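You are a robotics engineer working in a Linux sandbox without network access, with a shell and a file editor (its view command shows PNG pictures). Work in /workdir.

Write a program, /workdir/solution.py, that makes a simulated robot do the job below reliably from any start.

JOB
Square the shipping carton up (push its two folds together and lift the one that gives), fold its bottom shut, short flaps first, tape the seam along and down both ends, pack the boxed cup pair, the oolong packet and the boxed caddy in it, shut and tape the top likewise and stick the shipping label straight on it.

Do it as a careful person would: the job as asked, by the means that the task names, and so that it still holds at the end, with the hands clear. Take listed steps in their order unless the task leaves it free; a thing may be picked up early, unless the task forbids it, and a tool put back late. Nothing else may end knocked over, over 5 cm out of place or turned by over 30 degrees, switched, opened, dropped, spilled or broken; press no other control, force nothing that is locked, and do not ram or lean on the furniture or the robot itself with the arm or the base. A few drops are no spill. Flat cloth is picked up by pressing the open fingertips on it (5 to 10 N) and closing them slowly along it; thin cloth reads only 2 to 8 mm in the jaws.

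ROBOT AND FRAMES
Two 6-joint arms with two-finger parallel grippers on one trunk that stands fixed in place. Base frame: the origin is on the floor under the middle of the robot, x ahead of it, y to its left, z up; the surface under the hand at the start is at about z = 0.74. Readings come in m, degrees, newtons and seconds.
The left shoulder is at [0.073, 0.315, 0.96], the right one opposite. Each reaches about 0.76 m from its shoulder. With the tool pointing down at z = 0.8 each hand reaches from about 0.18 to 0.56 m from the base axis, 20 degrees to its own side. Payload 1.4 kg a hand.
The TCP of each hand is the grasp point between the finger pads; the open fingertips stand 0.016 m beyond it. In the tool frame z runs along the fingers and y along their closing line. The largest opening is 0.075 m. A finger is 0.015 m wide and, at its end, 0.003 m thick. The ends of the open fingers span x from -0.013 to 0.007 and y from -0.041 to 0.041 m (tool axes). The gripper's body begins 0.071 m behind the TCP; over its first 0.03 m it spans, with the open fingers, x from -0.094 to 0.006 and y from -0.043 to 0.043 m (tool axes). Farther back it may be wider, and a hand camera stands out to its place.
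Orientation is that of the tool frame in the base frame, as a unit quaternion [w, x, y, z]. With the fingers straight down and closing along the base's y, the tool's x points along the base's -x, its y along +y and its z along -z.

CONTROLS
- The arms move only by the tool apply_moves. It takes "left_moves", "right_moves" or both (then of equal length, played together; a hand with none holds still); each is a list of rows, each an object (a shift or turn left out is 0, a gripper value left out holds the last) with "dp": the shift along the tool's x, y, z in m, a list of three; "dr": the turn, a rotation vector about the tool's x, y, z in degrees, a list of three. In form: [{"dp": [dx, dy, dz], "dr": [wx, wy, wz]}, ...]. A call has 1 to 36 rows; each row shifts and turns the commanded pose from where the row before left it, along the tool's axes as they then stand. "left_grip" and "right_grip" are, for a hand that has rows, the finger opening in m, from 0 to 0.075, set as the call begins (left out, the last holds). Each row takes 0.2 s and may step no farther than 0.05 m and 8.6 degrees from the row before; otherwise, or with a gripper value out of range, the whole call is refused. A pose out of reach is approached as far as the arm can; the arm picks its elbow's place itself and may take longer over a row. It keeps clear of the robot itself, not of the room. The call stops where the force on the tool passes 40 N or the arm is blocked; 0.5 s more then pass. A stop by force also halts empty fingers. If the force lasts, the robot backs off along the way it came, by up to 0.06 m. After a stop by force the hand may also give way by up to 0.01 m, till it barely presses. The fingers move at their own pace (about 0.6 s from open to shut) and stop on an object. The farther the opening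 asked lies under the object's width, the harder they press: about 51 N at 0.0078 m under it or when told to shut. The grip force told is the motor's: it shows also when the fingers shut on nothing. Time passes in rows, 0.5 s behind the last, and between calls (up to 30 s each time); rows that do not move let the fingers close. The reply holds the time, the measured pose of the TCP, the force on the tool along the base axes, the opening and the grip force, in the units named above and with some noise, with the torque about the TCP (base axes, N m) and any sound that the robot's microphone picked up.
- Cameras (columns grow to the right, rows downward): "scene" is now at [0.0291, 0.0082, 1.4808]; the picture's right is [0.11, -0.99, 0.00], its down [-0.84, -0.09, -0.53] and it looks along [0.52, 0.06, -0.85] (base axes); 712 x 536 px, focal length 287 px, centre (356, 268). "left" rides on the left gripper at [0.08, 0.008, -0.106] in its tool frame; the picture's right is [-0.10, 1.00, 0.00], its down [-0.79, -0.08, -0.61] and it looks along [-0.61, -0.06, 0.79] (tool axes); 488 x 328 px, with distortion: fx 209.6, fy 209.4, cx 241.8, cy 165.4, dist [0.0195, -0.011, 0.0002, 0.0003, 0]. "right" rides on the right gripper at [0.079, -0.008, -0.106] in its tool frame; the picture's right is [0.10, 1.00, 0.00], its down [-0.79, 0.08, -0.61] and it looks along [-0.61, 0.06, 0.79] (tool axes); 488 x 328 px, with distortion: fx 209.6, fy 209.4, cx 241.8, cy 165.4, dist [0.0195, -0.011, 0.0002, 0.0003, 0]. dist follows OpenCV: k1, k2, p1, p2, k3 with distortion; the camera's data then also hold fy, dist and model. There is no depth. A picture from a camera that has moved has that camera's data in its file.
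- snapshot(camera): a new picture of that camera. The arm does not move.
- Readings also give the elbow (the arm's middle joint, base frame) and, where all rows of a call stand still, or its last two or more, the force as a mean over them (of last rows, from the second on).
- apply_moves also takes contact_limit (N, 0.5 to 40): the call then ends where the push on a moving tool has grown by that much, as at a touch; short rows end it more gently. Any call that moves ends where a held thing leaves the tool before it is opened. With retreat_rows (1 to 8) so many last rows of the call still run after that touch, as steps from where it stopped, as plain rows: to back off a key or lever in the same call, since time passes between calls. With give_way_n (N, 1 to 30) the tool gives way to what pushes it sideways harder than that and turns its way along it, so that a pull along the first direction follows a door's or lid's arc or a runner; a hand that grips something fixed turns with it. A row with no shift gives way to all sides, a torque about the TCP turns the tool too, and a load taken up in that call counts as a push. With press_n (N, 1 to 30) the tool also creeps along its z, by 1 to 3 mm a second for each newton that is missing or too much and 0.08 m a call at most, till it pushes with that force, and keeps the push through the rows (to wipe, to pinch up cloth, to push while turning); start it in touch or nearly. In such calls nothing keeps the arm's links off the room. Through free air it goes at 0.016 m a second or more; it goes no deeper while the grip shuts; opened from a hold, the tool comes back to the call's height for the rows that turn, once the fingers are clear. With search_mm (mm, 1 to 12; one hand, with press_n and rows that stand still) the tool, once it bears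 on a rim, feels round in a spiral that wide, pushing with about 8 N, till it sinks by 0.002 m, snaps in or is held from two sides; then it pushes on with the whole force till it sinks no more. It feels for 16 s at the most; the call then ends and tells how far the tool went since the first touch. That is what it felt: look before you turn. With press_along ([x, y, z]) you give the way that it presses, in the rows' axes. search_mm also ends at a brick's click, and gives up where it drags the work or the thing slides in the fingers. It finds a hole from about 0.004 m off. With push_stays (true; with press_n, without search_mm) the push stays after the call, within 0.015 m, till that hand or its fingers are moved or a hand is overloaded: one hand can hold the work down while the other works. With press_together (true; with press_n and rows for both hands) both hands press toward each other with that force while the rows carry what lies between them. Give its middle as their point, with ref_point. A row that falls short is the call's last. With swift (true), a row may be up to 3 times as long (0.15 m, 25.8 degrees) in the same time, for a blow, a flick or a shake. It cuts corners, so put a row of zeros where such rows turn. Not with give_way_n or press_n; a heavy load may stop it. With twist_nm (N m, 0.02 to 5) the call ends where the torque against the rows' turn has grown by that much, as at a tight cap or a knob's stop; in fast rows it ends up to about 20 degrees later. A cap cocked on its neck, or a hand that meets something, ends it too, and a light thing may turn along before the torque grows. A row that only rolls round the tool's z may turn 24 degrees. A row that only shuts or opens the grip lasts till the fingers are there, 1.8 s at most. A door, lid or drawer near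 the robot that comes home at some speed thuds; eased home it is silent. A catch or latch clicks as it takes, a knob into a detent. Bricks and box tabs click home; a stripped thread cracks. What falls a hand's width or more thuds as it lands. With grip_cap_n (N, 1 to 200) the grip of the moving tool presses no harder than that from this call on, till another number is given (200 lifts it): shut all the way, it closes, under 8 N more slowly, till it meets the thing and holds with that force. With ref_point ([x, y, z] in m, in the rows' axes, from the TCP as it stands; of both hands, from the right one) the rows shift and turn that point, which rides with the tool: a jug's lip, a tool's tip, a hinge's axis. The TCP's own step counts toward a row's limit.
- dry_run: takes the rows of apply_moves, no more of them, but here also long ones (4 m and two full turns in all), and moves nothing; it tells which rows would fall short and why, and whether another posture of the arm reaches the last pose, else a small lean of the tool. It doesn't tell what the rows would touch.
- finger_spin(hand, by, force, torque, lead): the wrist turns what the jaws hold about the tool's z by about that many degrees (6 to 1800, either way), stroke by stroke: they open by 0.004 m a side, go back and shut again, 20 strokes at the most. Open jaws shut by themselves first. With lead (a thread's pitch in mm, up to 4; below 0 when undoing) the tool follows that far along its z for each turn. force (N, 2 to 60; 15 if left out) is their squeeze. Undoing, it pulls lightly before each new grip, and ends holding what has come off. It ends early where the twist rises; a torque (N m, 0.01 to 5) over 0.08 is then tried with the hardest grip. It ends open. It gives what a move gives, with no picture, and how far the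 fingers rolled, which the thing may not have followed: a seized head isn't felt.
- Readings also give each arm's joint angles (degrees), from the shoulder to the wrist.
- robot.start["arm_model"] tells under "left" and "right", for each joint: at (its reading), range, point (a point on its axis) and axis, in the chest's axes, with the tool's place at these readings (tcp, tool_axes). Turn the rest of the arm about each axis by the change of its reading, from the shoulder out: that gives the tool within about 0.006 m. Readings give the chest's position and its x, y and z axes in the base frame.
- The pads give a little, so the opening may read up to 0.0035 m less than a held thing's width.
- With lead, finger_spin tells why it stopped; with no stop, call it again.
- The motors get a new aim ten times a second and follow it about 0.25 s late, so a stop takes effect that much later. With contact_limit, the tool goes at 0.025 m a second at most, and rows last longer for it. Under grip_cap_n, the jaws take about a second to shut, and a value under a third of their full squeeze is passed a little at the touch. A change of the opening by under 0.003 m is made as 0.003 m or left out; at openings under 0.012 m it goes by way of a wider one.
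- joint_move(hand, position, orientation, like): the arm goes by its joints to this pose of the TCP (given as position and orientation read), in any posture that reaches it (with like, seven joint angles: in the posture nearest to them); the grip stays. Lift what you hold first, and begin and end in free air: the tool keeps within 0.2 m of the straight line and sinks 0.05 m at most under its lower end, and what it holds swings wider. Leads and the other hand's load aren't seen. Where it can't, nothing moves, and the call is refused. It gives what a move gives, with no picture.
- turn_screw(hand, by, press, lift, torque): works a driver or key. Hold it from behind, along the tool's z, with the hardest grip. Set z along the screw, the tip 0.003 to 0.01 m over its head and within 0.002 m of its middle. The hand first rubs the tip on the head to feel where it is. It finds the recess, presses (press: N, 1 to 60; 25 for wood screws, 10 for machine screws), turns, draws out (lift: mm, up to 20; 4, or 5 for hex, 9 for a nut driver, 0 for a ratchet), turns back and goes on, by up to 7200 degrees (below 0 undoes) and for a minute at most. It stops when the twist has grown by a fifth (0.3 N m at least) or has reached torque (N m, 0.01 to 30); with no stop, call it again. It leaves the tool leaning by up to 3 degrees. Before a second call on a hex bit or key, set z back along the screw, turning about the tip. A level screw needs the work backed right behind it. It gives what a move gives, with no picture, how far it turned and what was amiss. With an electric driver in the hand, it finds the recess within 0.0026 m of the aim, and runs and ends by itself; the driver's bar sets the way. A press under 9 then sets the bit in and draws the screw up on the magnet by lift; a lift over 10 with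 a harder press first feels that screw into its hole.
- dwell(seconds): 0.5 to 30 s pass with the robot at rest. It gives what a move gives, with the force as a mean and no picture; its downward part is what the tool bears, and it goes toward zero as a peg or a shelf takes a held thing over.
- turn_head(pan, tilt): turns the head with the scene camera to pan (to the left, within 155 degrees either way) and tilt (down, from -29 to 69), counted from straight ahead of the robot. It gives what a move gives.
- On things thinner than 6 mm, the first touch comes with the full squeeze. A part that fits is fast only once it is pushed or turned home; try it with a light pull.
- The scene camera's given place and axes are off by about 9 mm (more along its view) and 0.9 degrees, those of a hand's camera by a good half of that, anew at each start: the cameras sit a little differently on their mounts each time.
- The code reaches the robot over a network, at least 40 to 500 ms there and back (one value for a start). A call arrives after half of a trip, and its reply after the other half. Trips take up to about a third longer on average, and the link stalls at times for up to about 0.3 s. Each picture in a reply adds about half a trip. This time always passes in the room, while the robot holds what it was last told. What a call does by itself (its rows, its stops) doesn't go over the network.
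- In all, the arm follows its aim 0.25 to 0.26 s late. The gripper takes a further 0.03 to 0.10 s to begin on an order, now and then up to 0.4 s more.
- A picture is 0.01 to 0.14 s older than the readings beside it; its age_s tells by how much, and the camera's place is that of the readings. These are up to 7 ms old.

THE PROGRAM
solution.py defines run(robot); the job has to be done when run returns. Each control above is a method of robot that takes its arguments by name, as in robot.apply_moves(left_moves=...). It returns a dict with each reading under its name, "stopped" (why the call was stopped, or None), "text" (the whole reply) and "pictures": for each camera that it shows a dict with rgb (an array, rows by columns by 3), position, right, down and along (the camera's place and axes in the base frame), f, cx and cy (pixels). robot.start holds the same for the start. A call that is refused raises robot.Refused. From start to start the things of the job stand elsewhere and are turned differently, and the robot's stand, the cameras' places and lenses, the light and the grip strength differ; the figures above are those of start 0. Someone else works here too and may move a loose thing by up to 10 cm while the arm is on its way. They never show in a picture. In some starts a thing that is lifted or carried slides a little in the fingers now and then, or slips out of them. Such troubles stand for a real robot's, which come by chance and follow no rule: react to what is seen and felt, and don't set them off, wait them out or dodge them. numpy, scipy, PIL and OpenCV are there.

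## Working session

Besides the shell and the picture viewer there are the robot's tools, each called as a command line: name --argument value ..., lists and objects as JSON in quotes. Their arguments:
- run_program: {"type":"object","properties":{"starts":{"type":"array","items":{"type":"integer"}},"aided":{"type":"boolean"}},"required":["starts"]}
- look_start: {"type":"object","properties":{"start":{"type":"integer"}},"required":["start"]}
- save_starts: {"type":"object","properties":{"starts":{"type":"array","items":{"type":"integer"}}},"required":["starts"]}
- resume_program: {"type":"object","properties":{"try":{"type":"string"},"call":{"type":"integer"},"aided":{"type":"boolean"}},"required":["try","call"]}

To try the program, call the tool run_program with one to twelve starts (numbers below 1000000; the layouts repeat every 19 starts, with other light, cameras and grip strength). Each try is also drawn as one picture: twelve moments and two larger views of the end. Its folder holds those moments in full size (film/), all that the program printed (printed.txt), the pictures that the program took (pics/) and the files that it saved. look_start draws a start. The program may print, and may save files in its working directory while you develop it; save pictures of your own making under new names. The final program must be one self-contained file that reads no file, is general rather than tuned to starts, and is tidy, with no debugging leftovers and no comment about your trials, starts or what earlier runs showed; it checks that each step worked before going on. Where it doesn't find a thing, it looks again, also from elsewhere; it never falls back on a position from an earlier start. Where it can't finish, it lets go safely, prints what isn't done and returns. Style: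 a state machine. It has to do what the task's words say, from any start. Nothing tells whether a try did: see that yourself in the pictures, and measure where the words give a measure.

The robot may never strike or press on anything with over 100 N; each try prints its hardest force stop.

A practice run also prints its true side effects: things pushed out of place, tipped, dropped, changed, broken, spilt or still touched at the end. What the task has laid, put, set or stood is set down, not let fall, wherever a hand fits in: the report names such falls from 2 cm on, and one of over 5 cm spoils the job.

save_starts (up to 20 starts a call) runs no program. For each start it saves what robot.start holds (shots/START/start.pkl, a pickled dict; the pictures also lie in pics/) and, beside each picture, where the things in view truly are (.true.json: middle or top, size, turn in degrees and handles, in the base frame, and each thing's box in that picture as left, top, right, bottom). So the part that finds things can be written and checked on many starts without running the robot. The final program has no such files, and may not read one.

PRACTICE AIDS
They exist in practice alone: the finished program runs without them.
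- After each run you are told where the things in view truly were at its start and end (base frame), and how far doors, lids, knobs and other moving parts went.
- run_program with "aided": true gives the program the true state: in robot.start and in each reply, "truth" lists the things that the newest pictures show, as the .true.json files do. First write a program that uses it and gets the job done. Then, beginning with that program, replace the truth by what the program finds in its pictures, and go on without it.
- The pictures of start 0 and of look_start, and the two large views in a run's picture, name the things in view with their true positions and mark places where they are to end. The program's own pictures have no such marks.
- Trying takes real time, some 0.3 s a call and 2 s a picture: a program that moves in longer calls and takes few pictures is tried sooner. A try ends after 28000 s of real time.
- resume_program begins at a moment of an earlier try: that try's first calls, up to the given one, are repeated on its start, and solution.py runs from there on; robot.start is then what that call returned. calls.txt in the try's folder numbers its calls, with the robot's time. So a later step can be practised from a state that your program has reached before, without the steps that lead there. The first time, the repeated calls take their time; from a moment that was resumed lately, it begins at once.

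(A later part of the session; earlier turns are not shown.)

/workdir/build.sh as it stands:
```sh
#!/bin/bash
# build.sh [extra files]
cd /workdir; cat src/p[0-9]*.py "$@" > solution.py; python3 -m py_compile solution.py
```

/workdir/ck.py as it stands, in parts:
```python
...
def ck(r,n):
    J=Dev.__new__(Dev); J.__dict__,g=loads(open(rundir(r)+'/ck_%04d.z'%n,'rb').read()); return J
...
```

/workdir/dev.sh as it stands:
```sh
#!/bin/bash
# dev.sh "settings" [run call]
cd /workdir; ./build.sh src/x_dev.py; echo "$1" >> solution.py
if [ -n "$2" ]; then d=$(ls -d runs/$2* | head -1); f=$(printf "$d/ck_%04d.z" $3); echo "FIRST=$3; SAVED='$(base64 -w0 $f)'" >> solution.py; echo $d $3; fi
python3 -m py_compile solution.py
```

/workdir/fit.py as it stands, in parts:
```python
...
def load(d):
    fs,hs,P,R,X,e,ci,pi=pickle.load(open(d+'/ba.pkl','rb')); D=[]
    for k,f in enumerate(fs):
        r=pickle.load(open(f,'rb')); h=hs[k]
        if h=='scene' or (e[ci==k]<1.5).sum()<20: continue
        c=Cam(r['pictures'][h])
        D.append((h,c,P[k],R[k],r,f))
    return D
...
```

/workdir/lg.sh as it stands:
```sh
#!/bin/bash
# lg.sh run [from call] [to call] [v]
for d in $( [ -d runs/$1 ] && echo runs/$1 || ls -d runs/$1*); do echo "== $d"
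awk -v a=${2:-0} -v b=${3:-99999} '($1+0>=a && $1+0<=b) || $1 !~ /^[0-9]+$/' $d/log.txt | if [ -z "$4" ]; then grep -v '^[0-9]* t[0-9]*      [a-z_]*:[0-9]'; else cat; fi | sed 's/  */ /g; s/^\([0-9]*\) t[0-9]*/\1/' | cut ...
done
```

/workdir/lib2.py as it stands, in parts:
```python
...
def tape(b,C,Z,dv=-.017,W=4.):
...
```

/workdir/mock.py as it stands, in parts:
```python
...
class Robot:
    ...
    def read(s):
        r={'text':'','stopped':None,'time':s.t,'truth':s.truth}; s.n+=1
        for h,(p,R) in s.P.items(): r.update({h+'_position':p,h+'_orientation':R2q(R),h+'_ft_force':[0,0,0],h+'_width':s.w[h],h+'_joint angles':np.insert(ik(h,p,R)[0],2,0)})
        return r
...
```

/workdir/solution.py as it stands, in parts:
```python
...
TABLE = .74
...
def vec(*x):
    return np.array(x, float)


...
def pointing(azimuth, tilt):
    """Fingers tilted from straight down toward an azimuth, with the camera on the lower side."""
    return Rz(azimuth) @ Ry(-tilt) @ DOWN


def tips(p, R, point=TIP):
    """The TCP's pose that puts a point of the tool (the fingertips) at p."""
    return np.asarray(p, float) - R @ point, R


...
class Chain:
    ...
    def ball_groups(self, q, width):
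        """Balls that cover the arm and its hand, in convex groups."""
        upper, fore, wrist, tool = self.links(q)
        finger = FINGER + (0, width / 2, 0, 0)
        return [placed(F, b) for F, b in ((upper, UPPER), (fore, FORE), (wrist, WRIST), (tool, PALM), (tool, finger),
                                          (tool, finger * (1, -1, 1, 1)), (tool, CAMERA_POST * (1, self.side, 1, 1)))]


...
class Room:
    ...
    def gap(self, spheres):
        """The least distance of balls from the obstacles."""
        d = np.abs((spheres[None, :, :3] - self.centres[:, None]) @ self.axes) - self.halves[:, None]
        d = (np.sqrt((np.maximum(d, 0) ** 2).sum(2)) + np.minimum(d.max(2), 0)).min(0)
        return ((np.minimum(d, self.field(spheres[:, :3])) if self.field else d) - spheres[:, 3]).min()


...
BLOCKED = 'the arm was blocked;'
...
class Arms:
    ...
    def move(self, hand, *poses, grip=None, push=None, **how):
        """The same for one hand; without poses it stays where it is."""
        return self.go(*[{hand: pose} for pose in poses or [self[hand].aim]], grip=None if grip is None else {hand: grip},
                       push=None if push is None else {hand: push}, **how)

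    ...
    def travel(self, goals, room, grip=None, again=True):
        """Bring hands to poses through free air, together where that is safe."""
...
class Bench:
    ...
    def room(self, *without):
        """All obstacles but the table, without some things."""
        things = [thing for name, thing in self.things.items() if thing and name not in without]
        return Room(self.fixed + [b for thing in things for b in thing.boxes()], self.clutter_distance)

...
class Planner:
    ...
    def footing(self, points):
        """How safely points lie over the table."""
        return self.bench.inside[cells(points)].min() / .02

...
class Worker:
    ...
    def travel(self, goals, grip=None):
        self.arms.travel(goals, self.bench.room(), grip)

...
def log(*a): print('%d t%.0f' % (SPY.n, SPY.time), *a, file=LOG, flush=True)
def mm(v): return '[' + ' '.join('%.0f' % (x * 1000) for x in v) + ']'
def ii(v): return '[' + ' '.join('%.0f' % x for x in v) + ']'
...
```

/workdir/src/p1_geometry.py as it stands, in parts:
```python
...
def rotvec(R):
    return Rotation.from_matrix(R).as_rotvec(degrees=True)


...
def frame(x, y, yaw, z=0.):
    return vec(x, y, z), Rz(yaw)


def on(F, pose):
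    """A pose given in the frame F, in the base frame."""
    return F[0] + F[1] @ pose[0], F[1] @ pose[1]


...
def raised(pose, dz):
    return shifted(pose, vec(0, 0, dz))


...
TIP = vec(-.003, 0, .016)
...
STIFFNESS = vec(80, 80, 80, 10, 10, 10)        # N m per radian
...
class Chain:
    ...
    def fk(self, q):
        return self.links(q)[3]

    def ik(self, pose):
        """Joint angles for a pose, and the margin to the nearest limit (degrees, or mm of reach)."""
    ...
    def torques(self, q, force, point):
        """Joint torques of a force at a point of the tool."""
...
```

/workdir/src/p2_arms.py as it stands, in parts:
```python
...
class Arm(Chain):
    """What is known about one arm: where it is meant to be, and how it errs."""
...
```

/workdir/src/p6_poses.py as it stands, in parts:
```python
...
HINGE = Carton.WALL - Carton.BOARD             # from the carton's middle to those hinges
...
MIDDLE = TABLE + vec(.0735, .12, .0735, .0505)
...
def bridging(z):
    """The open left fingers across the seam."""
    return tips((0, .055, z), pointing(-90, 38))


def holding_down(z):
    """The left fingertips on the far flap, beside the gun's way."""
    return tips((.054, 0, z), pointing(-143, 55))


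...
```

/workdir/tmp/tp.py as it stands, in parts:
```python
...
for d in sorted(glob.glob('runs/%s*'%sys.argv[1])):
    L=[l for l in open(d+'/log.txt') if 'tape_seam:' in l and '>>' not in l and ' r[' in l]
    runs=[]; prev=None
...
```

```bash
cd /workdir && grep -H "snap" runs/085*/log.txt | sed 's/runs.085_start//; s/\/log.txt//; s/ t[0-9]*  *>>//' | awk '{printf "%s | ", $0} END {print ""}' | sed 's/heard: //g; s/tape_seam://g' | fold -w 220; ./lg.sh 085_start69 975 1260 | cut -c1-190 | grep -vE "heard: rip$|CHECK|see look_round"
```

```text
57:391 2463/tape_bottom snap | 57:825 2446/tape_top snap, rip | 57:847 2459/tape_top rip, snap, rip | 57:849 2463/tape_top snap | 58:350 2463/tape_bottom snap | 58:935 2446/tape_top snap, rip | 58:957 2459/tape_top rip, 
snap, rip | 58:959 2463/tape_top snap | 61:472 2463/tape_bottom snap | 61:821 2446/tape_top snap, rip | 61:845 2463/tape_top snap | 62:384 2463/tape_bottom snap | 62:811 2446/tape_top snap, rip | 62:833 2459/tape_top rip
, snap, rip | 62:835 2463/tape_top snap | 66:351 2463/tape_bottom snap | 66:668 2446/tape_top snap, rip | 66:690 2459/tape_top rip, snap, rip | 66:692 2463/tape_top snap | 67:348 2463/tape_bottom snap | 67:694 2446/tape_
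top snap, rip | 67:716 2459/tape_top rip, snap, rip | 67:718 2463/tape_top snap | 69:527 2463/tape_bottom snap | 69:939 2446/tape_top snap, rip | 69:960 put:1827/put_back snap | 69:1004 2446/tape_top snap, rip | 69:1030 
2463/tape_top snap | 69:1095 2446/tape_top snap, rip | 69:1119 2463/tape_top snap | 69:1184 2446/tape_top snap, rip | 69:1208 2463/tape_top snap | 71:378 2463/tape_bottom snap | 71:706 2446/tape_top snap, rip | 71:729 24
63/tape_top snap, rip | 71:733 2469/tape_top snap | 73:388 2463/tape_bottom snap | 73:821 2446/tape_top rip, snap, rip | 73:822 2446/tape_top snap, rip | 73:826 2446/tape_top snap, rip | 73:844 2459/tape_top rip, snap, r
ip | 73:845 2463/tape_top snap, rip | 73:849 2469/tape_top snap | 73:955 2446/tape_top snap, rip | 73:977 2459/tape_top rip, snap, rip | 73:978 2463/tape_top snap, rip | 73:982 2469/tape_top snap | 75:323 2463/tape_botto
m snap | 75:687 2459/tape_top rip, snap, rip | 75:689 2463/tape_top snap | 
== runs/085_start69
977 see approach:1765/take m0.80 n167 moved [-2 6 0] tape gun at [339 -526 769] -65 | err [-1 4 0] [-1 4 0] yaw 0 tilt 0
985 hold take:1816/tape_seam m0.67 n134 w22 [-3 0 2] [0 -0 1] tape gun at [345 -527 805] -64 | err [-1 2 4] [-2 2 3] yaw 1 tilt 0
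989 see approach:1765/tape_seam m0.91 n219 moved [-2 1 0] carton at [377 -197 790] 44 [89 90 82 86 86 89 89 87 84] | err [-2 1 0] yaw -0.3 true [90 ? ? 90 ? 90 ? 90 90] tilt 90
996 see tape_seam:2439/tape_top m0.96 n104 moved [-0 -0 0] carton at [377 -198 790] 44 [89 90 82 86 86 90 90 87 90] | err [-2 1 0] yaw 0.1 true [90 ? ? 90 ? 90 ? 90 90] tilt 90
999 hold tape_seam:2440/tape_top m0.90 n156 w22 [0 -1 -4] [-1 1 0] tape gun at [484 -298 829] -137 | err [-3 0 4] [-3 4 4] yaw 23 tilt 93
1004 >> tape_seam:2446/tape_top heard: snap, rip
1016 >> tape_seam:2453/tape_top stopped in row 3 (left hand): the arm was blocked (hand on something outside); the commanded pose is now the measured one
1018 >> tape_seam:2454/tape_top heard: rip, rip
1030 >> tape_seam:2463/tape_top heard: snap
1040 hold put:1828/tape_seam m0.94 n123 w22 [-1 1 2] [0 -1 -0] tape gun at [339 -527 805] -64 | err [-1 1 6] [-1 1 -0] yaw 1 tilt 3
1047 see put:1836/tape_seam m0.81 n149 moved [1 -2 0] tape gun at [340 -528 769] -65 | err [-1 3 0] [-0 3 0] yaw 1 tilt 0
1051 see check_tape:2478/tape_seam m0.92 n427 moved [12 -16 0] carton at [389 -213 790] 42 [89 90 82 86 86 89 90 85 89] | err [-2 1 0] yaw 0.2 true [90 ? ? ? ? 90 90 90 90] tilt 90
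1051 tape ###################
1051 tape .........
1051 tape ###
1055 see check_tape:2478/tape_seam m0.91 n880 moved [1 0 0] carton at [390 -213 790] 43 [89 90 82 86 86 83 82 84 86] | err [-1 1 0] yaw 0.7 true [90 ? ? ? ? 90 90 90 90] tilt 90
1055 tape ###################
1055 tape .........
1055 tape ####
1055 SETBACK tape_top tape is missing on the left end
1064 found carton at [390 -213 790] 42 [89 90 82 86 86 89 89 88 87] | err [-0 1 0] yaw 0.1 true [90 ? ? ? ? 90 90 90 90] tilt 90
1064 READY taping [390 -213 0] 42 ease 0.4
1067 see approach:1765/take m0.77 n173 moved [-3 6 0] tape gun at [340 -527 769] -65 | err [-1 4 0] [-1 4 0] yaw 1 tilt 0
1075 hold take:1816/tape_seam m0.65 n120 w22 [-3 1 2] [-1 0 0] tape gun at [342 -528 804] -65 | err [-2 3 4] [-3 3 3] yaw 1 tilt 0
1080 see approach:1765/tape_seam m0.89 n223 moved [-2 0 0] carton at [388 -213 790] 43 [89 90 82 86 86 89 89 87 84] | err [-2 1 0] yaw 0.5 true [90 ? ? 90 ? 90 ? 90 90] tilt 90
1087 see tape_seam:2439/tape_top m0.91 n98 moved [0 0 0] carton at [388 -213 790] 42 [89 90 82 86 86 90 90 87 90] | err [-2 1 0] yaw 0.2 true [90 ? ? 90 ? 90 ? 90 90] tilt 90
1090 hold tape_seam:2440/tape_top m0.85 n167 w22 [-0 -0 -2] [1 -2 -0] tape gun at [484 -327 832] -137 | err [-4 0 4] [-3 2 4] yaw 41 tilt 89
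1095 >> tape_seam:2446/tape_top heard: snap, rip
1107 >> tape_seam:2453/tape_top stopped in row 3 (left hand): the arm was blocked (hand on something outside); the commanded pose is now the measured one
1119 >> tape_seam:2463/tape_top heard: snap
1129 hold put:1828/tape_seam m0.59 n116 w22 [-1 1 4] [0 1 -0] tape gun at [338 -526 806] -65 | err [-1 2 6] [-1 2 4] yaw 0 tilt 1
1136 see put:1836/tape_seam m0.82 n154 moved [4 2 0] tape gun at [343 -525 769] -65 | err [-1 3 0] [-1 3 0] yaw 0 tilt 0
1140 see check_tape:2478/tape_seam m0.92 n395 moved [2 -8 0] carton at [391 -222 790] 39 [89 90 82 86 86 90 90 87 89] | err [-2 0 0] yaw -0.0 true [90 ? ? ? ? 90 90 90 90] tilt 90
1140 tape ###################
1140 tape ####.....
1140 tape 
1144 see check_tape:2478/tape_seam m0.90 n850 moved [1 0 0] carton at [391 -221 790] 40 [89 90 82 86 86 85 84 87 87] | err [-1 1 0] yaw 0.4 true [90 ? ? ? ? 90 90 90 90] tilt 90
1144 tape ###################
1144 tape ####.....
1144 tape #########
1144 SETBACK tape_top tape is missing on the left end
1153 found carton at [392 -222 790] 39 [89 90 82 86 86 89 89 88 87] | err [-0 0 0] yaw -0.2 true [90 ? ? ? ? 90 90 90 90] tilt 90
1153 READY taping [392 -222 0] 39 ease 0.2
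1156 see approach:1765/take m0.79 n166 moved [-3 6 0] tape gun at [343 -524 769] -65 | err [-1 4 0] [-1 4 0] yaw -0 tilt 0
1164 hold take:1816/tape_seam m0.51 n115 w22 [-3 1 3] [0 -0 0] tape gun at [345 -527 804] -64 | err [-1 2 4] [-2 2 4] yaw 1 tilt 1
1169 see approach:1765/tape_seam m0.87 n230 moved [-2 1 0] carton at [391 -221 790] 39 [89 90 82 86 86 89 89 86 86] | err [-2 1 0] yaw 0.3 true [90 ? ? ? ? 90 ? 90 90] tilt 90
1176 see tape_seam:2439/tape_top m0.89 n102 moved [0 -0 0] carton at [391 -221 790] 39 [89 90 82 86 86 90 90 88 88] | err [-2 1 0] yaw 0.1 true [90 ? ? ? ? 90 ? 90 90] tilt 90
1179 hold tape_seam:2440/tape_top m0.91 n163 w22 [0 -0 -2] [1 -1 0] tape gun at [480 -340 834] -140 | err [-3 1 5] [-4 3 4] yaw 29 tilt 89
1184 >> tape_seam:2446/tape_top heard: snap, rip
1190 >> tape_seam:2446/tape_top heard: rip, rip
1196 >> tape_seam:2453/tape_top stopped in row 3 (left hand): the arm was blocked (hand on something outside); the commanded pose is now the measured one
1199 >> tape_seam:2454/tape_top heard: rip, rip
1208 >> tape_seam:2463/tape_top heard: snap
1218 hold put:1828/tape_seam m0.46 n112 w22 [-1 1 4] [0 1 0] tape gun at [341 -524 805] -65 | err [-1 3 7] [-1 2 5] yaw 0 tilt 1
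1225 see put:1836/tape_seam m0.79 n156 moved [0 1 0] tape gun at [343 -523 769] -65 | err [-0 4 0] [-1 4 0] yaw 1 tilt 0
1229 see check_tape:2478/tape_seam m0.92 n430 moved [1 -1 0] carton at [392 -222 790] 37 [89 90 82 86 86 85 90 86 88] | err [-2 1 0] yaw 0.2 true [90 ? ? ? ? 90 90 90 90] tilt 90
1229 tape ###################
1229 tape #########
1229 tape #########
1233 slide to [345 -80 0] -3
1237 see approach:1765/slide m0.85 n407 moved [-0 -1 0] carton at [394 -224 790] 37 [89 90 82 86 86 85 90 86 88] | err [-1 -0 0] yaw -0.0 true [90 ? ? 90 ? 90 90 90 90] tilt 90
1251 READY labelling [346 -82 0] -3 ease 1.3
1260 overlap label 0.01 1.00
```

```bash
cd /workdir && ls runs/085_start57 | grep -vE "^(ck_|fit_)" ; cat runs/085_start57/printed.txt | head -20; ls runs/085_start57/film; python3 - <<'E'
import pickle,zlib,io,glob
class Up(pickle.Unpickler):
    def persistent_load(s,n): 
        return type(n,(),{})
f=sorted(glob.glob('runs/085_start57/fit_*tape.z'))[-1]
o=Up(io.BytesIO(zlib.decompress(open(f,'rb').read()))).load()
for k,v in o[1].items(): print(k, {a:b for a,b in v.items() if a not in('name',)} if 'tape' in k or 'label' in k else '')
E
```

```text
calls.txt
film
film.png
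log.txt
pics
printed.txt
solution.py
squaring the carton: the carton has not opened
squaring the carton: the carton has not opened
taping the top: the tape gun has slid in the fingers
the carton is packed, taped and labelled
00_0s.png
01_796s.png
02_1040s.png
03_1183s.png
04_1331s.png
05_1415s.png
06_1475s.png
07_1605s.png
08_1630s.png
09_1687s.png
10_1742s.png
11_1770s.png
shipping carton 
shipping label {'centre': [0.629, -0.315, 0.815], 'size': [0.062, 0.1, 0.0], 'yaw': -88.0, 'tilt': 0, 'foot_top_z': [0.814, 0.816]}
shipping carton left top flap 
shipping carton back top flap 
shipping carton left wall 
shipping carton front top flap 
shipping carton right wall 
shipping carton back wall 
shipping carton back bottom flap 
red tape gun {'centre': [0.385, -0.278, 0.769], 'size': [0.307, 0.125, 0.058], 'yaw': -49.0, 'tilt': 0, 'foot_top_z': [0.74, 0.798], 'handles': [[0.311, -0.219, 0.769]]}
carton leaflet 
label feeder {'centre': [0.662, -0.314, 0.777], 'size': [0.12, 0.118, 0.075], 'yaw': -88.0, 'tilt': 0, 'foot_top_z': [0.74, 0.815]}
tasting cup 
shipping carton right top flap 
```

```bash
cd /workdir && ./lg.sh 085_start57 818 880 v | cut -c1-200 | sed 's/l\[[^F]*F\[[^]]*\] w[0-9]* r/r/'; ls runs/085_start57/pics | tail -32 | tr '\n' ' '
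```

```text
== runs/085_start57
820 hold tape_seam:2440/tape_top m0.92 n167 w22 [1 -1 -3] [0 -0 1] tape gun at [529 -92 836] -126 | err [-2 -1 3] [-5 -1 3] yaw 31 tilt 89
821 tape_seam:2444/tape_top r[542 -101 990] e[-0 -1 3] [0 0 0] F[1 0 -3] w22
822 tape_seam:2445/tape_top r[541 -100 988] e[-1 1 1] [0 -0 0] F[0 0 -2] w22
823 >> tape_seam:2446/tape_top heard: rip
823 tape_seam:2446/tape_top r[530 -91 986] e[2 -1 -1] [-0 -0 -1] F[4 -1 -5] w22
824 tape_seam:2446/tape_top r[528 -89 985] e[-0 2 -3] [0 0 -0] F[7 -1 -5] w22
825 >> tape_seam:2446/tape_top heard: snap, rip
825 tape_seam:2446/tape_top r[527 -89 1010] e[-1 2 -5] [0 1 -0] F[4 -3 -6] w22
826 tape_seam:2446/tape_top r[529 -90 1032] e[1 1 -5] [-0 1 -0] F[1 -0 -6] w22
827 tape_seam:2446/tape_top r[525 -86 1047] e[0 2 -4] [1 1 -0] F[-1 -1 -7] w22
828 tape_seam:2446/tape_top r[510 -78 1057] e[2 -1 1] [1 0 -0] F[3 1 -3] w22
829 >> tape_seam:2446/tape_top heard: rip
829 tape_seam:2446/tape_top r[508 -77 1049] e[2 -1 0] [0 0 -0] F[1 -0 5] w22
830 >> tape_seam:2446/tape_top heard: rip
830 tape_seam:2446/tape_top r[472 -54 1049] e[3 -5 -0] [0 -0 -1] F[2 -0 3] w22
831 >> tape_seam:2446/tape_top heard: rip
831 tape_seam:2446/tape_top r[434 -25 1051] e[4 -4 0] [-1 -1 -1] F[3 -0 2] w22
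832 tape_seam:2447/tape_top r[434 -24 1051] e[3 -4 0] [-1 -1 -1] F[2 0 3] w22
833 tape_seam:2448/tape_top r[433 -24 1052] e[3 -4 1] [-1 -1 -1] F[2 1 3] w22
834 tape_seam:2450/tape_top r[433 -24 1052] e[3 -4 1] [-1 -1 -1] F[3 1 4] w22
835 tape_seam:2451/tape_top r[433 -24 1051] e[3 -4 1] [-1 -1 -1] F[3 1 3] w22
836 tape_seam:2453/tape_top r[433 -24 1051] e[3 -4 1] [-1 -1 -1] F[3 1 2] w22
837 tape_seam:2453/tape_top r[433 -24 1051] e[3 -4 1] [-1 -1 -1] F[3 0 3] w22
838 >> tape_seam:2454/tape_top heard: rip, rip
838 tape_seam:2454/tape_top r[362 26 1050] e[-0 -4 -0] [-1 -0 -0] F[3 0 4] w22
839 >> tape_seam:2454/tape_top heard: rip
839 tape_seam:2454/tape_top r[309 69 1038] e[0 -2 -2] [-1 -1 -0] F[0 -2 3] w22
840 >> tape_seam:2454/tape_top heard: rip, rip
840 tape_seam:2454/tape_top r[255 107 1020] e[1 -5 -3] [-1 -1 -0] F[1 -2 2] w22
841 tape_seam:2454/tape_top r[241 119 1012] e[4 -6 -4] [-2 -1 -1] F[-0 -2 3] w22
842 >> tape_seam:2454/tape_top heard: rip
842 tape_seam:2454/tape_top r[214 139 996] e[-4 -2 -14] [-1 1 1] F[1 -3 -4] w22
843 tape_seam:2454/tape_top r[207 143 996] e[-2 -4 -6] [-1 1 0] F[1 -3 -4] w22
844 tape_seam:2456/tape_top r[201 151 984] e[-0 -3 2] [-0 -0 0] F[-0 -0 -2] w22
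845 >> tape_seam:2456/tape_top heard: rip
845 tape_seam:2456/tape_top r[204 146 976] e[-0 -2 3] [0 -0 -1] F[-4 3 -2] w22
846 >> tape_seam:2456/tape_top heard: rip
846 tape_seam:2456/tape_top r[205 145 964] e[1 -3 5] [1 -0 -1] F[-4 2 -2] w22
847 >> tape_seam:2459/tape_top heard: rip, snap, rip
847 tape_seam:2459/tape_top r[204 144 935] e[1 -3 4] [0 -0 -1] F[-3 3 -2] w22
848 tape_seam:2463/tape_top r[222 132 957] e[-0 -1 6] [1 -1 -0] F[-2 4 -5] w22
849 >> tape_seam:2463/tape_top heard: snap
849 tape_seam:2463/tape_top r[240 118 971] e[-2 -0 6] [0 -1 0] F[-3 5 -4] w22
850 tape_seam:2466/tape_top r[211 139 973] e[-2 -1 4] [0 -0 0] F[0 -3 -3] w22
851 tape_seam:2467/tape_top l[439 51 897] e[3 -4 5] [-1 -1 -1] F[0 -0 -2] w0
852 tape_seam:2468/tape_top l[191 399 986] e[-2 -2 3] [0 -1 -0] F[1 1 0] w0
853 tape_seam:2469/tape_top r[250 109 1079] e[-1 -3 2] [1 0 0] F[-0 -0 -7] w22
855 put:1827/tape_seam r[335 -249 801] e[-2 -2 -0] [-1 1 0] F[-0 1 -3] w22
857 hold put:1828/tape_seam m0.73 n124 w22 [-1 1 3] [0 0 -1] tape gun at [438 -419 802] -49 | err [-2 1 5] [-2 1 6] yaw 0 tilt 1
858 put:1830/tape_seam r[334 -248 788] e[-2 -2 -2] [-1 1 0] F[0 -1 -3] w22
859 put:1831/tape_seam r[338 -245 790] e[2 0 0] [0 -1 0] F[2 1 -6] w22
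860 put:1832/tape_seam r[336 -247 769] e[0 -1 5] [-0 -0 0] F[-1 0 4] w22
861 put:1834/tape_seam r[335 -244 763] e[-1 2 -1] [1 -0 0] F[-0 -0 1] w52
862 put:1835/tape_seam r[338 -243 825] e[2 3 1] [1 -0 0] F[-0 0 -1] w52
864 see put:1836/tape_seam m0.85 n156 moved [2 2 0] tape gun at [438 -417 769] -49 | err [-3 1 0] [-3 2 0] yaw -0 tilt 0
865 watch:1722/check_tape r[433 -113 948] e[-1 -2 3] [-0 0 -0] F[-4 -1 -1] w52
868 see check_tape:2478/tape_seam m0.90 n473 moved [0 0 0] carton at [405 -3 790] 54 [90 90 85 87 87 90 89 86 87] | err [-2 -0 0] yaw -0.2 true [90 ? ? 90 ? 90 90 90 90] tilt 90
868 tape ###################
868 tape #########
868 tape #########
869 prepare:1981/label r[213 -402 982] e[1 -0 3] [-0 -1 -0] F[1 0 2] w52
869 CHECK label 3 prepare:1981/label
870 look_round:1755/prepare 
871 see look_round:1758/prepare m0.89 n172 moved [1 0 0] carton at [406 -3 790] 54 [90 90 85 87 87 90 89 86 87] | err [-1 -0 0] true [90 ? ? ? ? ? ? ? ?] tilt 90
871 see look_round:1758/prepare m0.82 n65 moved [4 -3 0] tape gun at [442 -420 769] -50 | err [1 -2 0] [1 -1 0] yaw -0 tilt 0
871 slide to [405 -5 0] 5
872 approach:1763/slide r[504 -89 841] e[-1 -0 1] [-0 -0 0] F[-4 -1 1] w0
875 see approach:1765/slide m0.76 n407 moved [0 -1 0] carton at [406 -4 790] 54 [90 90 85 87 87 90 89 86 87] | err [-1 -1 0] yaw 0.0 true [90 ? ? 90 ? 90 90 90 90] tilt 90
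876 approach:1768/slide r[506 -92 844] e[1 -2 3] [-0 -0 0] F[-5 -1 1] w0
877 approach:1769/slide r[505 -91 840] e[0 -1 0] [-0 -0 -0] F[0 -1 1] w0
878 close_in:1936/slide r[493 -82 818] e[-2 1 -2] [0 1 0] F[3 -0 -1] w0
879 close_in:1936/slide r[488 -78 816] e[-1 -0 -4] [-0 1 0] F[4 0 -0] w0
880 slide:1964/prepare r[486 -77 816] e[-3 2 -4] [0 1 0] F[7 -3 -1] w0
925_scene.json 925_scene.png 934_scene.json 934_scene.png 937_scene.json 937_scene.png 938_right.json 938_right.png 957_scene.json 957_scene.png 958_left.json 958_left.png 959_right.json 959_right.png 962_scene.json 962_scene.png 964_scene.json 964_scene.png 965_right.json 965_right.png 972_scene.json 972_scene.png 973_right.json 973_right.png 975_scene.json 975_scene.png 976_right.json 976_right.png 982_scene.json 982_scene.png 983_right.json 983_right.png 
```

```bash
cd /workdir && cat tmp/pic.py; ls runs/085_start57/pics | grep -E "^(39[0-9]|4[01][0-9]|8[5-7][0-9])_.*png" | tr '\n' ' '; ./lg.sh 085_start57 385 420 | cut -c1-150
```

```text
exec(open('/workdir/ck.py').read())
# pic.py run scale call:name[:x0,y0,x1,y1] ...
d=rundir(sys.argv[1]); sc=float(sys.argv[2]); ims=[]
for a in sys.argv[3:]:
    n,name,*c=a.split(':'); im=picture(d,int(n),name)[:,:,::-1]
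    if c: x0,y0,x1,y1=map(int,c[0].split(',')); im=im[y0:y1,x0:x1]
    ims.append(cv2.resize(im,None,fx=sc,fy=sc,interpolation=cv2.INTER_CUBIC))
H=max(i.shape[0] for i in ims)
cv2.imwrite('/workdir/tmp/a.png',np.hstack([cv2.copyMakeBorder(i,0,H-i.shape[0],0,0,0) for i in ims]))
391_scene.png 392_right.png 393_scene.png 394_right.png 395_left.png 851_scene.png 852_right.png 853_scene.png 854_right.png 855_left.png == runs/085_start57
388 >> tape_seam:2456/tape_bottom heard: rip
389 >> tape_seam:2459/tape_bottom heard: rip
391 >> tape_seam:2463/tape_bottom heard: snap
399 hold put:1828/tape_seam m0.72 n124 w22 [-1 1 3] [0 0 -1] tape gun at [422 -427 804] -49 | err [-2 1 4] [-2 2 4] yaw -0 tilt 1
406 see put:1836/tape_seam m0.86 n154 moved [1 0 0] tape gun at [424 -428 769] -50 | err [-3 2 0] [-2 2 0] yaw 0 tilt 0
410 see check_tape:2478/tape_seam m0.84 n304 moved [1 1 0] carton at [421 -78 860] 55 [90 90 90 89 88 1 -4 -4 1] | err [-2 -0 1] yaw -0.5 true [90 90 
410 tape ###################
410 tape #########
410 tape #
414 see check_tape:2478/tape_seam m0.86 n698 moved [0 -0 0] carton at [421 -78 860] 55 [90 90 85 87 87 1 -6 -0 1] | err [-2 -0 1] yaw -0.2 true [90 90
414 tape ###################
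414 tape #########
414 tape ####
416 CHECK pack 1 prepare:1981/roll
418 see look_round:1758/prepare m0.92 n138 moved [2 -0 0] carton at [423 -78 860] 55 [90 90 85 87 87 0 -7 1 -0] | err [0 -1 1] yaw -0.5 true [? ? ? ? 
418 see look_round:1758/prepare m0.82 n65 moved [3 -3 0] tape gun at [427 -430 769] -50 | err [1 -1 0] [1 -0 0] yaw 0 tilt 0
418 slide to [480 55 0] 0
```

```bash
cd /workdir && python3 tmp/pic.py 085_start57 2 867:left 868:right && cp tmp/a.png tmp/b.png && python3 tmp/pic.py 085_start57 2 413:left 414:right
```

```text
(no output)
```

View /workdir/tmp/b.png

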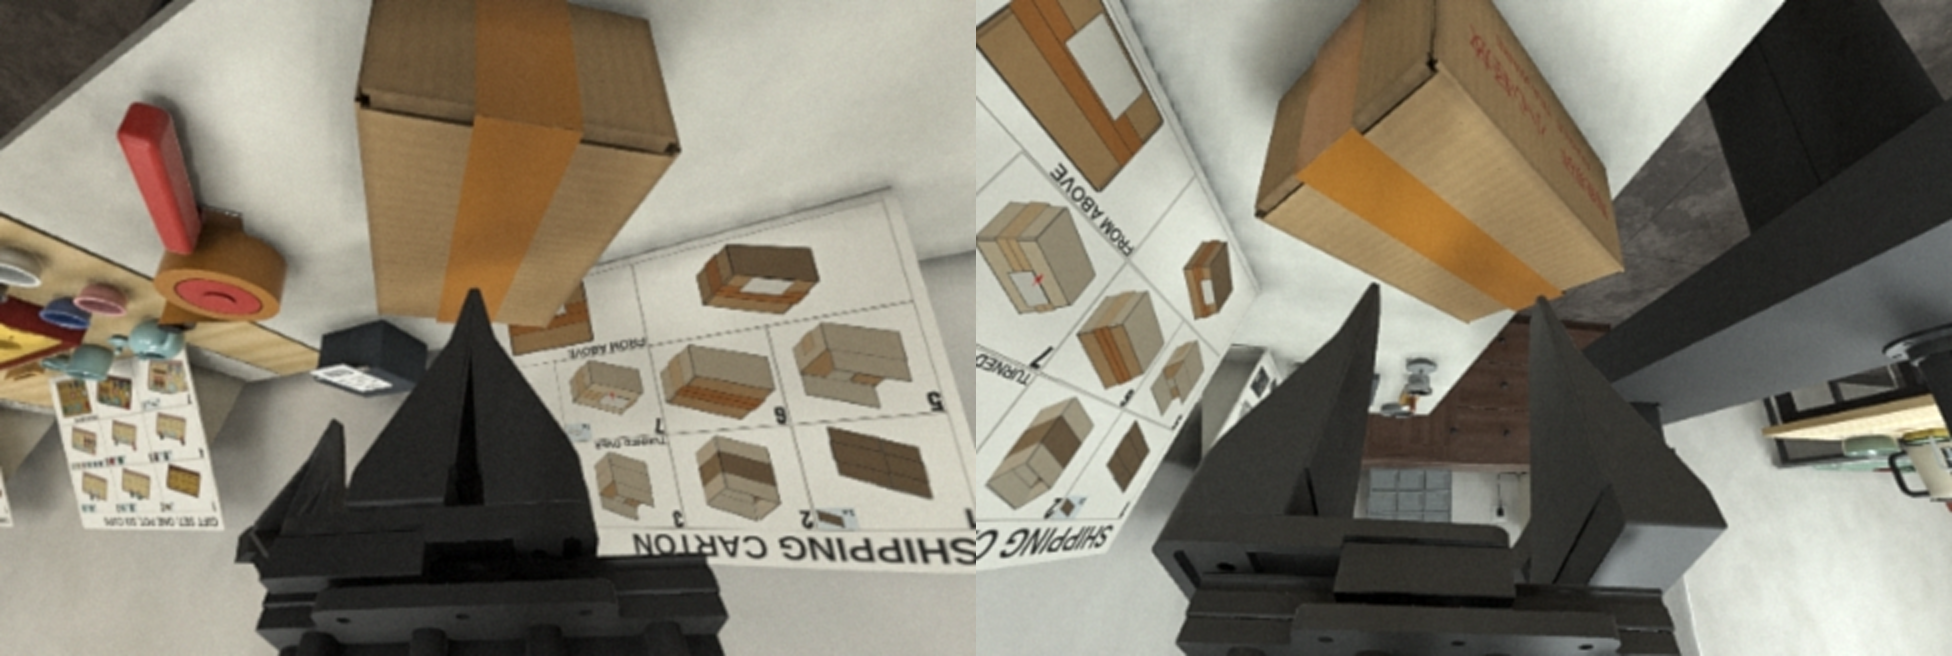

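```bash
cd /workdir && cat ck.py | head -40; grep -H "blocked" runs/08[3-5]*/log.txt | cut -c1-110; cat > tmp/off.py <<'E'
exec(open('/workdir/ck.py').read())
for name,site,turns in (('69',frame(.377,-.198,44),3),('57',frame(.405,-.003,54),3),('57b',frame(.421,-.078,55),1)):
    deck=raised(site,MIDDLE[turns]+HINGE)
    arm=Arm('left')
    for pn,pose,f in (('hold',holding_down(.006),13),('bridge',bridging(.006),15)):
        q,m=arm.ik(on(deck,pose)); dq=np.degrees(arm.torques(q,(0,0,-f),TIP)/STIFFNESS)
        a,b=arm.fk(q),arm.fk(q+dq)
        print(name,pn,'margin %.0f'%m,np.round(dq,1),'off %.0f'%(1000*np.linalg.norm(a[0]-b[0])),'ang %.1f'%np.linalg.norm(rotvec(a[1].T@b[1])))
E
python3 tmp/off.py
```

```text
exec(open('/workdir/load.py').read())
__name__='__main__'
exec(compile(open('/workdir/src/x_dev.py').read(),'x_dev','exec'))
def rundir(r): return sorted(glob.glob('/workdir/runs/'+r+'*'))[0]
def ck(r,n):
    J=Dev.__new__(Dev); J.__dict__,g=loads(open(rundir(r)+'/ck_%04d.z'%n,'rb').read()); return J
def fitfile(r,n,tag='carton'):
    d=rundir(r); (thing,views,spread,others,reach),T,g=loads(open(glob.glob(d+'/fit_%04d_%s.z'%(n,tag))[0],'rb').read())
    for v in views:
        v.rgb=picture(d,v.call,v.name); v.hidden=np.unpackbits(v.hidden)[:v.rgb.shape[0]*v.rgb.shape[1]].reshape(v.rgb.shape[:2])>0
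    return thing,views,spread,others,reach,T,g
def picture(d,call,name):
    L=[l.split() for l in open(d+'/calls.txt')]; P=sorted(glob.glob(d+'/pics/*.png'),key=lambda f:int(os.path.basename(f).split('_')[0]))
    S=[int(l[0]) for l in L if l[3]=='snapshot']; f=P[len(P)-len(S)+S.index(call)]; assert name in f,(f,name)
    return cv2.imread(f)[:,:,::-1].copy()
def explain(J,needs):
    room=J.bench.room('carton',*GOODS)
    for nd in needs:
        if isinstance(nd,dict):
            o=''
            for h,p in nd.items():
                q,m=J.arms[h].ik(p); B=np.vstack(J.arms[h].ball_groups(q,.03)); G=[room.gap(b[None]) for b in B]; o+=' %s joint %.0f room %.0f ball %d at %s body %.0f;'%(h,m,min(G)*1000,np.argmin(G),mm(B[np.argmin(G),:3]),BODY.gap(B[5:])*1000)
            print(o)
        elif isinstance(nd,np.ndarray): print(' balls',round(room.gap(nd)*1000))
        elif not isinstance(nd,Thing): print(' num %.2f'%nd)
def topmap(B,sc=2):
    im=np.dstack([np.where(B.inside>0,255,120)]*3).astype(np.uint8); im[B.free==0]=(0,0,160); im=cv2.resize(im,None,fx=sc,fy=sc,interpolation=0)
    for b in B.room().boxes[1:]:
        c=((corners(b)[:,:2]-MAP_CORNER)/CELL+.5)[:,::-1]*sc; cv2.polylines(im,[cv2.convexHull(c.astype(np.int32))],True,(0,150,0),1)
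    return im[::-1,::-1][30*sc:-50*sc,50*sc:-60*sc].copy()
runs/083_start32/log.txt:857 t1456   >> push_flap:2322/fold_flaps stopped in row 4 (right hand): the arm was b
runs/084_start41/log.txt:646 t1222   >> fold_flaps:2289/fold_top stopped in row 3 (right hand): the arm was bl
runs/084_start41/log.txt:654 t1233   >> push_flap:2331/fold_flaps stopped in row 4 (right hand): the arm was b
runs/084_start41/log.txt:656 t1237   >> push_flap:2331/fold_flaps stopped in row 6 (right hand): the arm was b
runs/084_start41/log.txt:657 t1240   >> push_flap:2331/fold_flaps stopped in row 5 (right hand): the arm was b
runs/084_start44/log.txt:775 t1626   >> tape_seam:2391/tape_top stopped in row 3 (left hand): the arm was bloc
runs/084_start49/log.txt:633 t1274   >> tape_seam:2388/tape_top stopped in row 20 (right hand): the arm was bl
runs/085_start61/log.txt:759 t1383   >> push_flap:2377/fold_flaps stopped in row 4 (right hand): the arm was b
runs/085_start62/log.txt:550 t987   >> drag:1893/move_aside stopped in row 3 (left hand): the arm was blocked 
runs/085_start62/log.txt:566 t1014   >> drag:1893/move_aside stopped in row 3 (left hand): the arm was blocked
runs/085_start62/log.txt:582 t1042   >> drag:1893/move_aside stopped in row 3 (left hand): the arm was blocked
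runs/085_start62/log.txt:605 t1079   >> drag:1893/move_aside stopped in row 3 (left hand): the arm was blocked
runs/085_start62/log.txt:621 t1106   >> drag:1893/move_aside stopped in row 3 (left hand): the arm was blocked
runs/085_start62/log.txt:637 t1132   >> drag:1893/move_aside stopped in row 3 (left hand): the arm was blocked
runs/085_start69/log.txt:952 t1814   >> tape_seam:2454/tape_top stopped in row 12 (left hand): the arm was blo
runs/085_start69/log.txt:1016 t1949   >> tape_seam:2453/tape_top stopped in row 3 (left hand): the arm was blo
runs/085_start69/log.txt:1107 t2142   >> tape_seam:2453/tape_top stopped in row 3 (left hand): the arm was blo
runs/085_start69/log.txt:1196 t2331   >> tape_seam:2453/tape_top stopped in row 3 (left hand): the arm was blo
69 hold margin 45 [ 0.   5.1  3.2  8.5  6.2 -0. ] off 103 ang 18.0
69 bridge margin 72 [ 0.   5.5  3.8 10.5 -1.4 -0. ] off 112 ang 19.9
57 hold margin 38 [ 0.   3.9  2.7  5.8  7.8 -0. ] off 74 ang 14.6
57 bridge margin 47 [ 0.   4.1  3.5 10.7 -0.7  0. ] off 95 ang 18.4
57b hold margin 43 [ 0.   4.5  3.2  7.9  6.6 -0. ] off 88 ang 17.0
57b bridge margin 65 [ 0.   4.8  3.9 10.5 -1.4  0. ] off 98 ang 19.2
```

```bash
cd /workdir && ./lg.sh 085_start62 540 660 v | cut -c1-190 | grep -v "CHECK" | head -64; sed -n 1890,1894p runs/085_start62/solution.py
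```

```text
== runs/085_start62
540 prepare:1981/pack l[202 400 982] e[1 -1 0] [0 -1 -1] F[1 0 2] w61
541 look_round:1755/prepare 
542 see look_round:1758/prepare m1.00 n139 moved [-0 -1 0] carton at [420 186 790] -10 [90 82 84 86 84 -0 3 0 -1] | err [-2 -3 0] yaw -0.1 true [90 ? ? ? ? 1 ? 1 ?] tilt 90
542 READY packing [420 186 0] -10 ease 0.3
543 approach:1763/drag l[658 377 812] e[-0 -1 -1] [-0 0 -0] F[-4 -2 1] w0
545 see approach:1765/drag m1.00 n115 moved [1 0 0] boxed caddy at [673 373 760] 10 | err [0 1 0] yaw 1 tilt 0
546 approach:1768/drag 
547 approach:1769/drag l[661 377 815] e[2 -1 2] [0 -0 -0] F[-3 -1 1] w0
548 drag:1891/move_aside l[666 378 794] e[7 -0 8] [0 -2 -0] F[-0 0 2] w0
549 drag:1892/move_aside l[666 378 793] e[7 0 7] [0 -2 -0] F[0 -1 8] w0
550 >> drag:1893/move_aside stopped in row 3 (left hand): the arm was blocked (hand on something outside); the commanded pose is now the measured one
550 drag:1893/move_aside l[667 388 795] e[0 0 0] [0 0 0] F[-0 -0 2] w0
551 drag:1894/move_aside l[590 420 778] e[-4 -1 -8] [0 1 0] F[3 -0 -2] w0
552 drag:1895/move_aside l[591 420 820] e[-3 -1 -6] [0 1 0] F[1 -1 -1] w0
555 drag:1897/move_aside l[201 402 983] e[0 -0 1] [0 -1 -0] F[0 -1 1] w0 r[210 -401 976] e[-1 1 -4] [1 1 0] F[-2 2 -1] w0
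556 look_round:1755/drag 
557 see look_round:1758/drag m1.00 n142 moved [-0 0 0] carton at [420 186 790] -10 [90 82 84 86 84 -0 2 1 -2] | err [-2 -3 0] yaw -0.1 true [90 ? ? ? ? 1 ? 1 ?] tilt 90
557 MISS look_round:1758/drag m0.00 n24 moved [0 0 0] boxed caddy at [612 413 760] 12 | err [-61 41 0] yaw 4 tilt 0
558 found boxed caddy at [673 374 760] 9 | err [1 1 0] yaw -0 tilt 0
559 approach:1763/drag l[659 381 812] e[-1 3 -1] [-0 0 0] F[-4 -0 0] w0
561 see approach:1765/drag m1.00 n115 moved [-1 -0 0] boxed caddy at [673 374 760] 9 | err [0 1 0] yaw 0 tilt 0
562 approach:1768/drag l[658 381 810] e[-1 2 -3] [-0 0 0] F[4 2 -1] w0
563 approach:1769/drag l[657 378 808] e[-3 -0 -5] [-0 0 -0] F[3 2 -1] w0
564 drag:1891/move_aside l[664 378 795] e[4 -0 9] [0 -2 -0] F[-0 0 2] w0
565 drag:1892/move_aside l[665 378 794] e[5 -1 8] [0 -2 -0] F[0 0 8] w0
566 >> drag:1893/move_aside stopped in row 3 (left hand): the arm was blocked (hand on something outside); the commanded pose is now the measured one
566 drag:1893/move_aside l[666 380 795] e[0 0 0] [0 0 0] F[0 -0 0] w0
567 drag:1894/move_aside l[589 420 777] e[-6 -2 -9] [0 1 0] F[2 0 -1] w0
568 drag:1895/move_aside l[590 421 820] e[-4 -1 -6] [0 1 0] F[-1 1 -2] w0
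571 drag:1897/move_aside l[199 399 983] e[-1 -3 1] [1 -0 -0] F[0 1 1] w0 r[211 -402 982] e[-0 -0 2] [-0 -1 -0] F[-1 -1 -1] w0
572 look_round:1755/drag 
573 see look_round:1758/drag m1.00 n142 moved [0 -0 0] carton at [420 186 790] -10 [90 82 84 86 84 -0 2 1 -2] | err [-2 -3 0] yaw -0.1 true [90 ? ? ? ? 1 ? 1 ?] tilt 90
573 MISS look_round:1758/drag m0.00 n24 moved [0 0 0] boxed caddy at [613 414 760] 9 | err [-59 40 0] yaw -0 tilt 0
574 found boxed caddy at [673 375 760] 9 | err [0 1 0] yaw 1 tilt 0
575 approach:1763/drag l[661 381 814] e[1 2 1] [-0 0 -0] F[-2 -1 1] w0
577 see approach:1765/drag m1.00 n117 moved [-0 -0 0] boxed caddy at [672 374 760] 9 | err [-0 1 0] yaw 0 tilt 0
578 approach:1768/drag l[660 381 812] e[1 2 -1] [-0 0 -0] F[2 1 0] w0
579 approach:1769/drag l[656 379 807] e[-3 0 -6] [-0 1 -0] F[4 2 -0] w0
580 drag:1891/move_aside l[661 377 794] e[2 -2 9] [0 -1 -0] F[-0 0 2] w0
581 drag:1892/move_aside l[662 377 794] e[3 -2 8] [0 -1 -0] F[0 1 7] w0
582 >> drag:1893/move_aside stopped in row 3 (left hand): the arm was blocked (hand on something outside); the commanded pose is now the measured one
582 drag:1893/move_aside l[663 380 795] e[0 0 0] [0 0 0] F[1 0 1] w0
583 drag:1894/move_aside l[590 422 778] e[-4 0 -8] [0 1 0] F[3 1 -2] w0
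584 drag:1895/move_aside l[591 423 818] e[-3 1 -8] [0 1 0] F[1 -1 -2] w0
587 drag:1897/move_aside l[200 401 983] e[-1 -0 1] [0 -0 -0] F[1 1 1] w0 r[211 -402 977] e[-1 0 -3] [0 1 0] F[-1 0 2] w0
588 look_round:1755/drag 
589 see look_round:1758/drag m1.00 n142 moved [-0 -0 0] carton at [420 186 790] -10 [90 82 84 86 84 -0 2 1 -2] | err [-3 -3 0] yaw -0.1 true [90 ? ? ? ? 1 ? 1 ?] tilt 90
589 MISS look_round:1758/drag m0.00 n24 moved [0 0 0] boxed caddy at [613 415 760] 9 | err [-57 39 0] yaw 1 tilt 0
590 found boxed caddy at [671 376 760] 10 | err [1 1 0] yaw 2 tilt 0
590 SETBACK pack there is no room to take the boxed caddy
591 attempt:2113/back_off 
592 attempt:2113/back_off l[198 401 1039] e[0 1 -2] [-0 1 0] F[-1 -1 -2] w0
593 attempt:2113/back_off 
594 attempt:2113/back_off r[208 -400 1038] e[-0 0 -2] [0 1 0] F[-1 1 -2] w0
595 prepare:1981/pack l[200 403 982] e[-1 1 0] [1 -0 0] F[1 0 2] w0 r[212 -403 982] e[1 -0 2] [-1 -1 0] F[0 -0 1] w0
596 look_round:1755/prepare 
597 see look_round:1758/prepare m1.00 n141 moved [0 0 0] carton at [420 186 790] -10 [90 82 84 86 84 -0 2 1 -2] | err [-2 -3 0] yaw -0.1 true [90 ? ? ? ? 1 ? 1 ?] tilt 90
597 READY packing [420 186 0] -10 ease 0.3
598 approach:1763/drag l[657 382 811] e[-1 1 -2] [-0 0 0] F[-5 -1 2] w0
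600 see approach:1765/drag m0.99 n115 moved [-1 -1 0] boxed caddy at [670 376 760] 10 | err [1 0 0] yaw 1 tilt 0
601 approach:1768/drag l[657 381 811] e[0 1 -2] [-0 0 0] F[3 1 -1] w0
602 approach:1769/drag 
603 drag:1891/move_aside l[660 382 796] e[4 2 10] [0 -1 0] F[-1 0 2] w0
        start, way = on_top(self.bench.things[name], R, -.002), unit(shift)
        arms.move('left', start, step=.007)
        arms.move('left', rows=3, push=-5 * UPWARD)
        arms.move('left', rows=2, push=4 * way - 5 * UPWARD)
        arms.move('left', shifted(start, shift + .006 * way), step=.006)
```

```bash
cd /workdir && grep CHECK runs/085_start57/log.txt | head -5; cat > tmp/x_block.py <<'E'
def after_load(J):
    global VERBOSE, BLOCKED
    VERBOSE=0; BLOCKED='zzz'
    A=J.arms; arm=A['left']; room=J.bench.room()
    done=0
    for (x,y,az,tilt,d) in ((.30,.30,0,0,(0,0,-1)),(.45,.25,0,20,(0,0,-1)),(.62,.3,0,45,(0,0,-1)),(.62,.3,0,45,(-.62,.0,-.78)),(.62,.3,0,45,(0,.62,-.78)),(.40,.2,-120,40,(0,0,-1)),(.55,.3,0,30,(0,0,-1))):
        best=None
        for dx in np.arange(-.04,.05,.02):
          for dy in np.arange(-.14,.3,.02):
            p=tips((x+dx,y+dy,TABLE+.003),pointing(az,tilt)); q,m=arm.ik(p)
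            g=room.gap(np.vstack(arm.ball_groups(q,0)))
            if m>3 and g>.02 and J.plan.footing(p[0][None])>1 and (best is None or math.hypot(dx,dy)<best[0]): best=math.hypot(dx,dy),p
        if best is None: log('none',x,y); continue
        p=best[1]; J.travel({'left':raised(p,.03)},{'left':0}); A.move('left',p,step=.007)
        log('POSE',mm(p[0]),az,tilt,d,ii(arm.q))
        for f in range(3,26,1):
            ok=A.move('left',rows=2,push=f*vec(*d)) if f<4 else True
            if f>=4:
                arm.push=vec(*arm.push); was=arm.command
                ok=A.move('left',rows=2,push=f*vec(*d))
            if not ok: log('  BLOCK at',f,A.stopped); break
            c,r=arm.command,arm.nominal.fk(arm.read); dq=arm.nominal.ik(c)[0]-arm.read
            log('  f',f,'off',mm(c[0]-r[0]),'%.0f'%(1000*np.linalg.norm(c[0]-r[0])),'ang %.1f'%np.linalg.norm(rotvec(r[1].T@c[1])),np.round(dq,1),'F',ii(SPY.last['left_ft_force']))
        A.move('left',rows=3,push=np.zeros(3)); A.move('left',raised(arm.pose,.05))
    raise Stop
E
./dev.sh "MAX_SETBACKS=5" 085_start57 137; cat tmp/x_block.py >> solution.py
```

```text
54 t168 CHECK square 0 square:2167
57 t171 CHECK square 0 prepare:1981/square
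137 t290 CHECK square 0 prepare:1981/square
166 t341 CHECK square 0 square:2167
170 t347 CHECK square 0 prepare:1981/square
runs/085_start57 137
```

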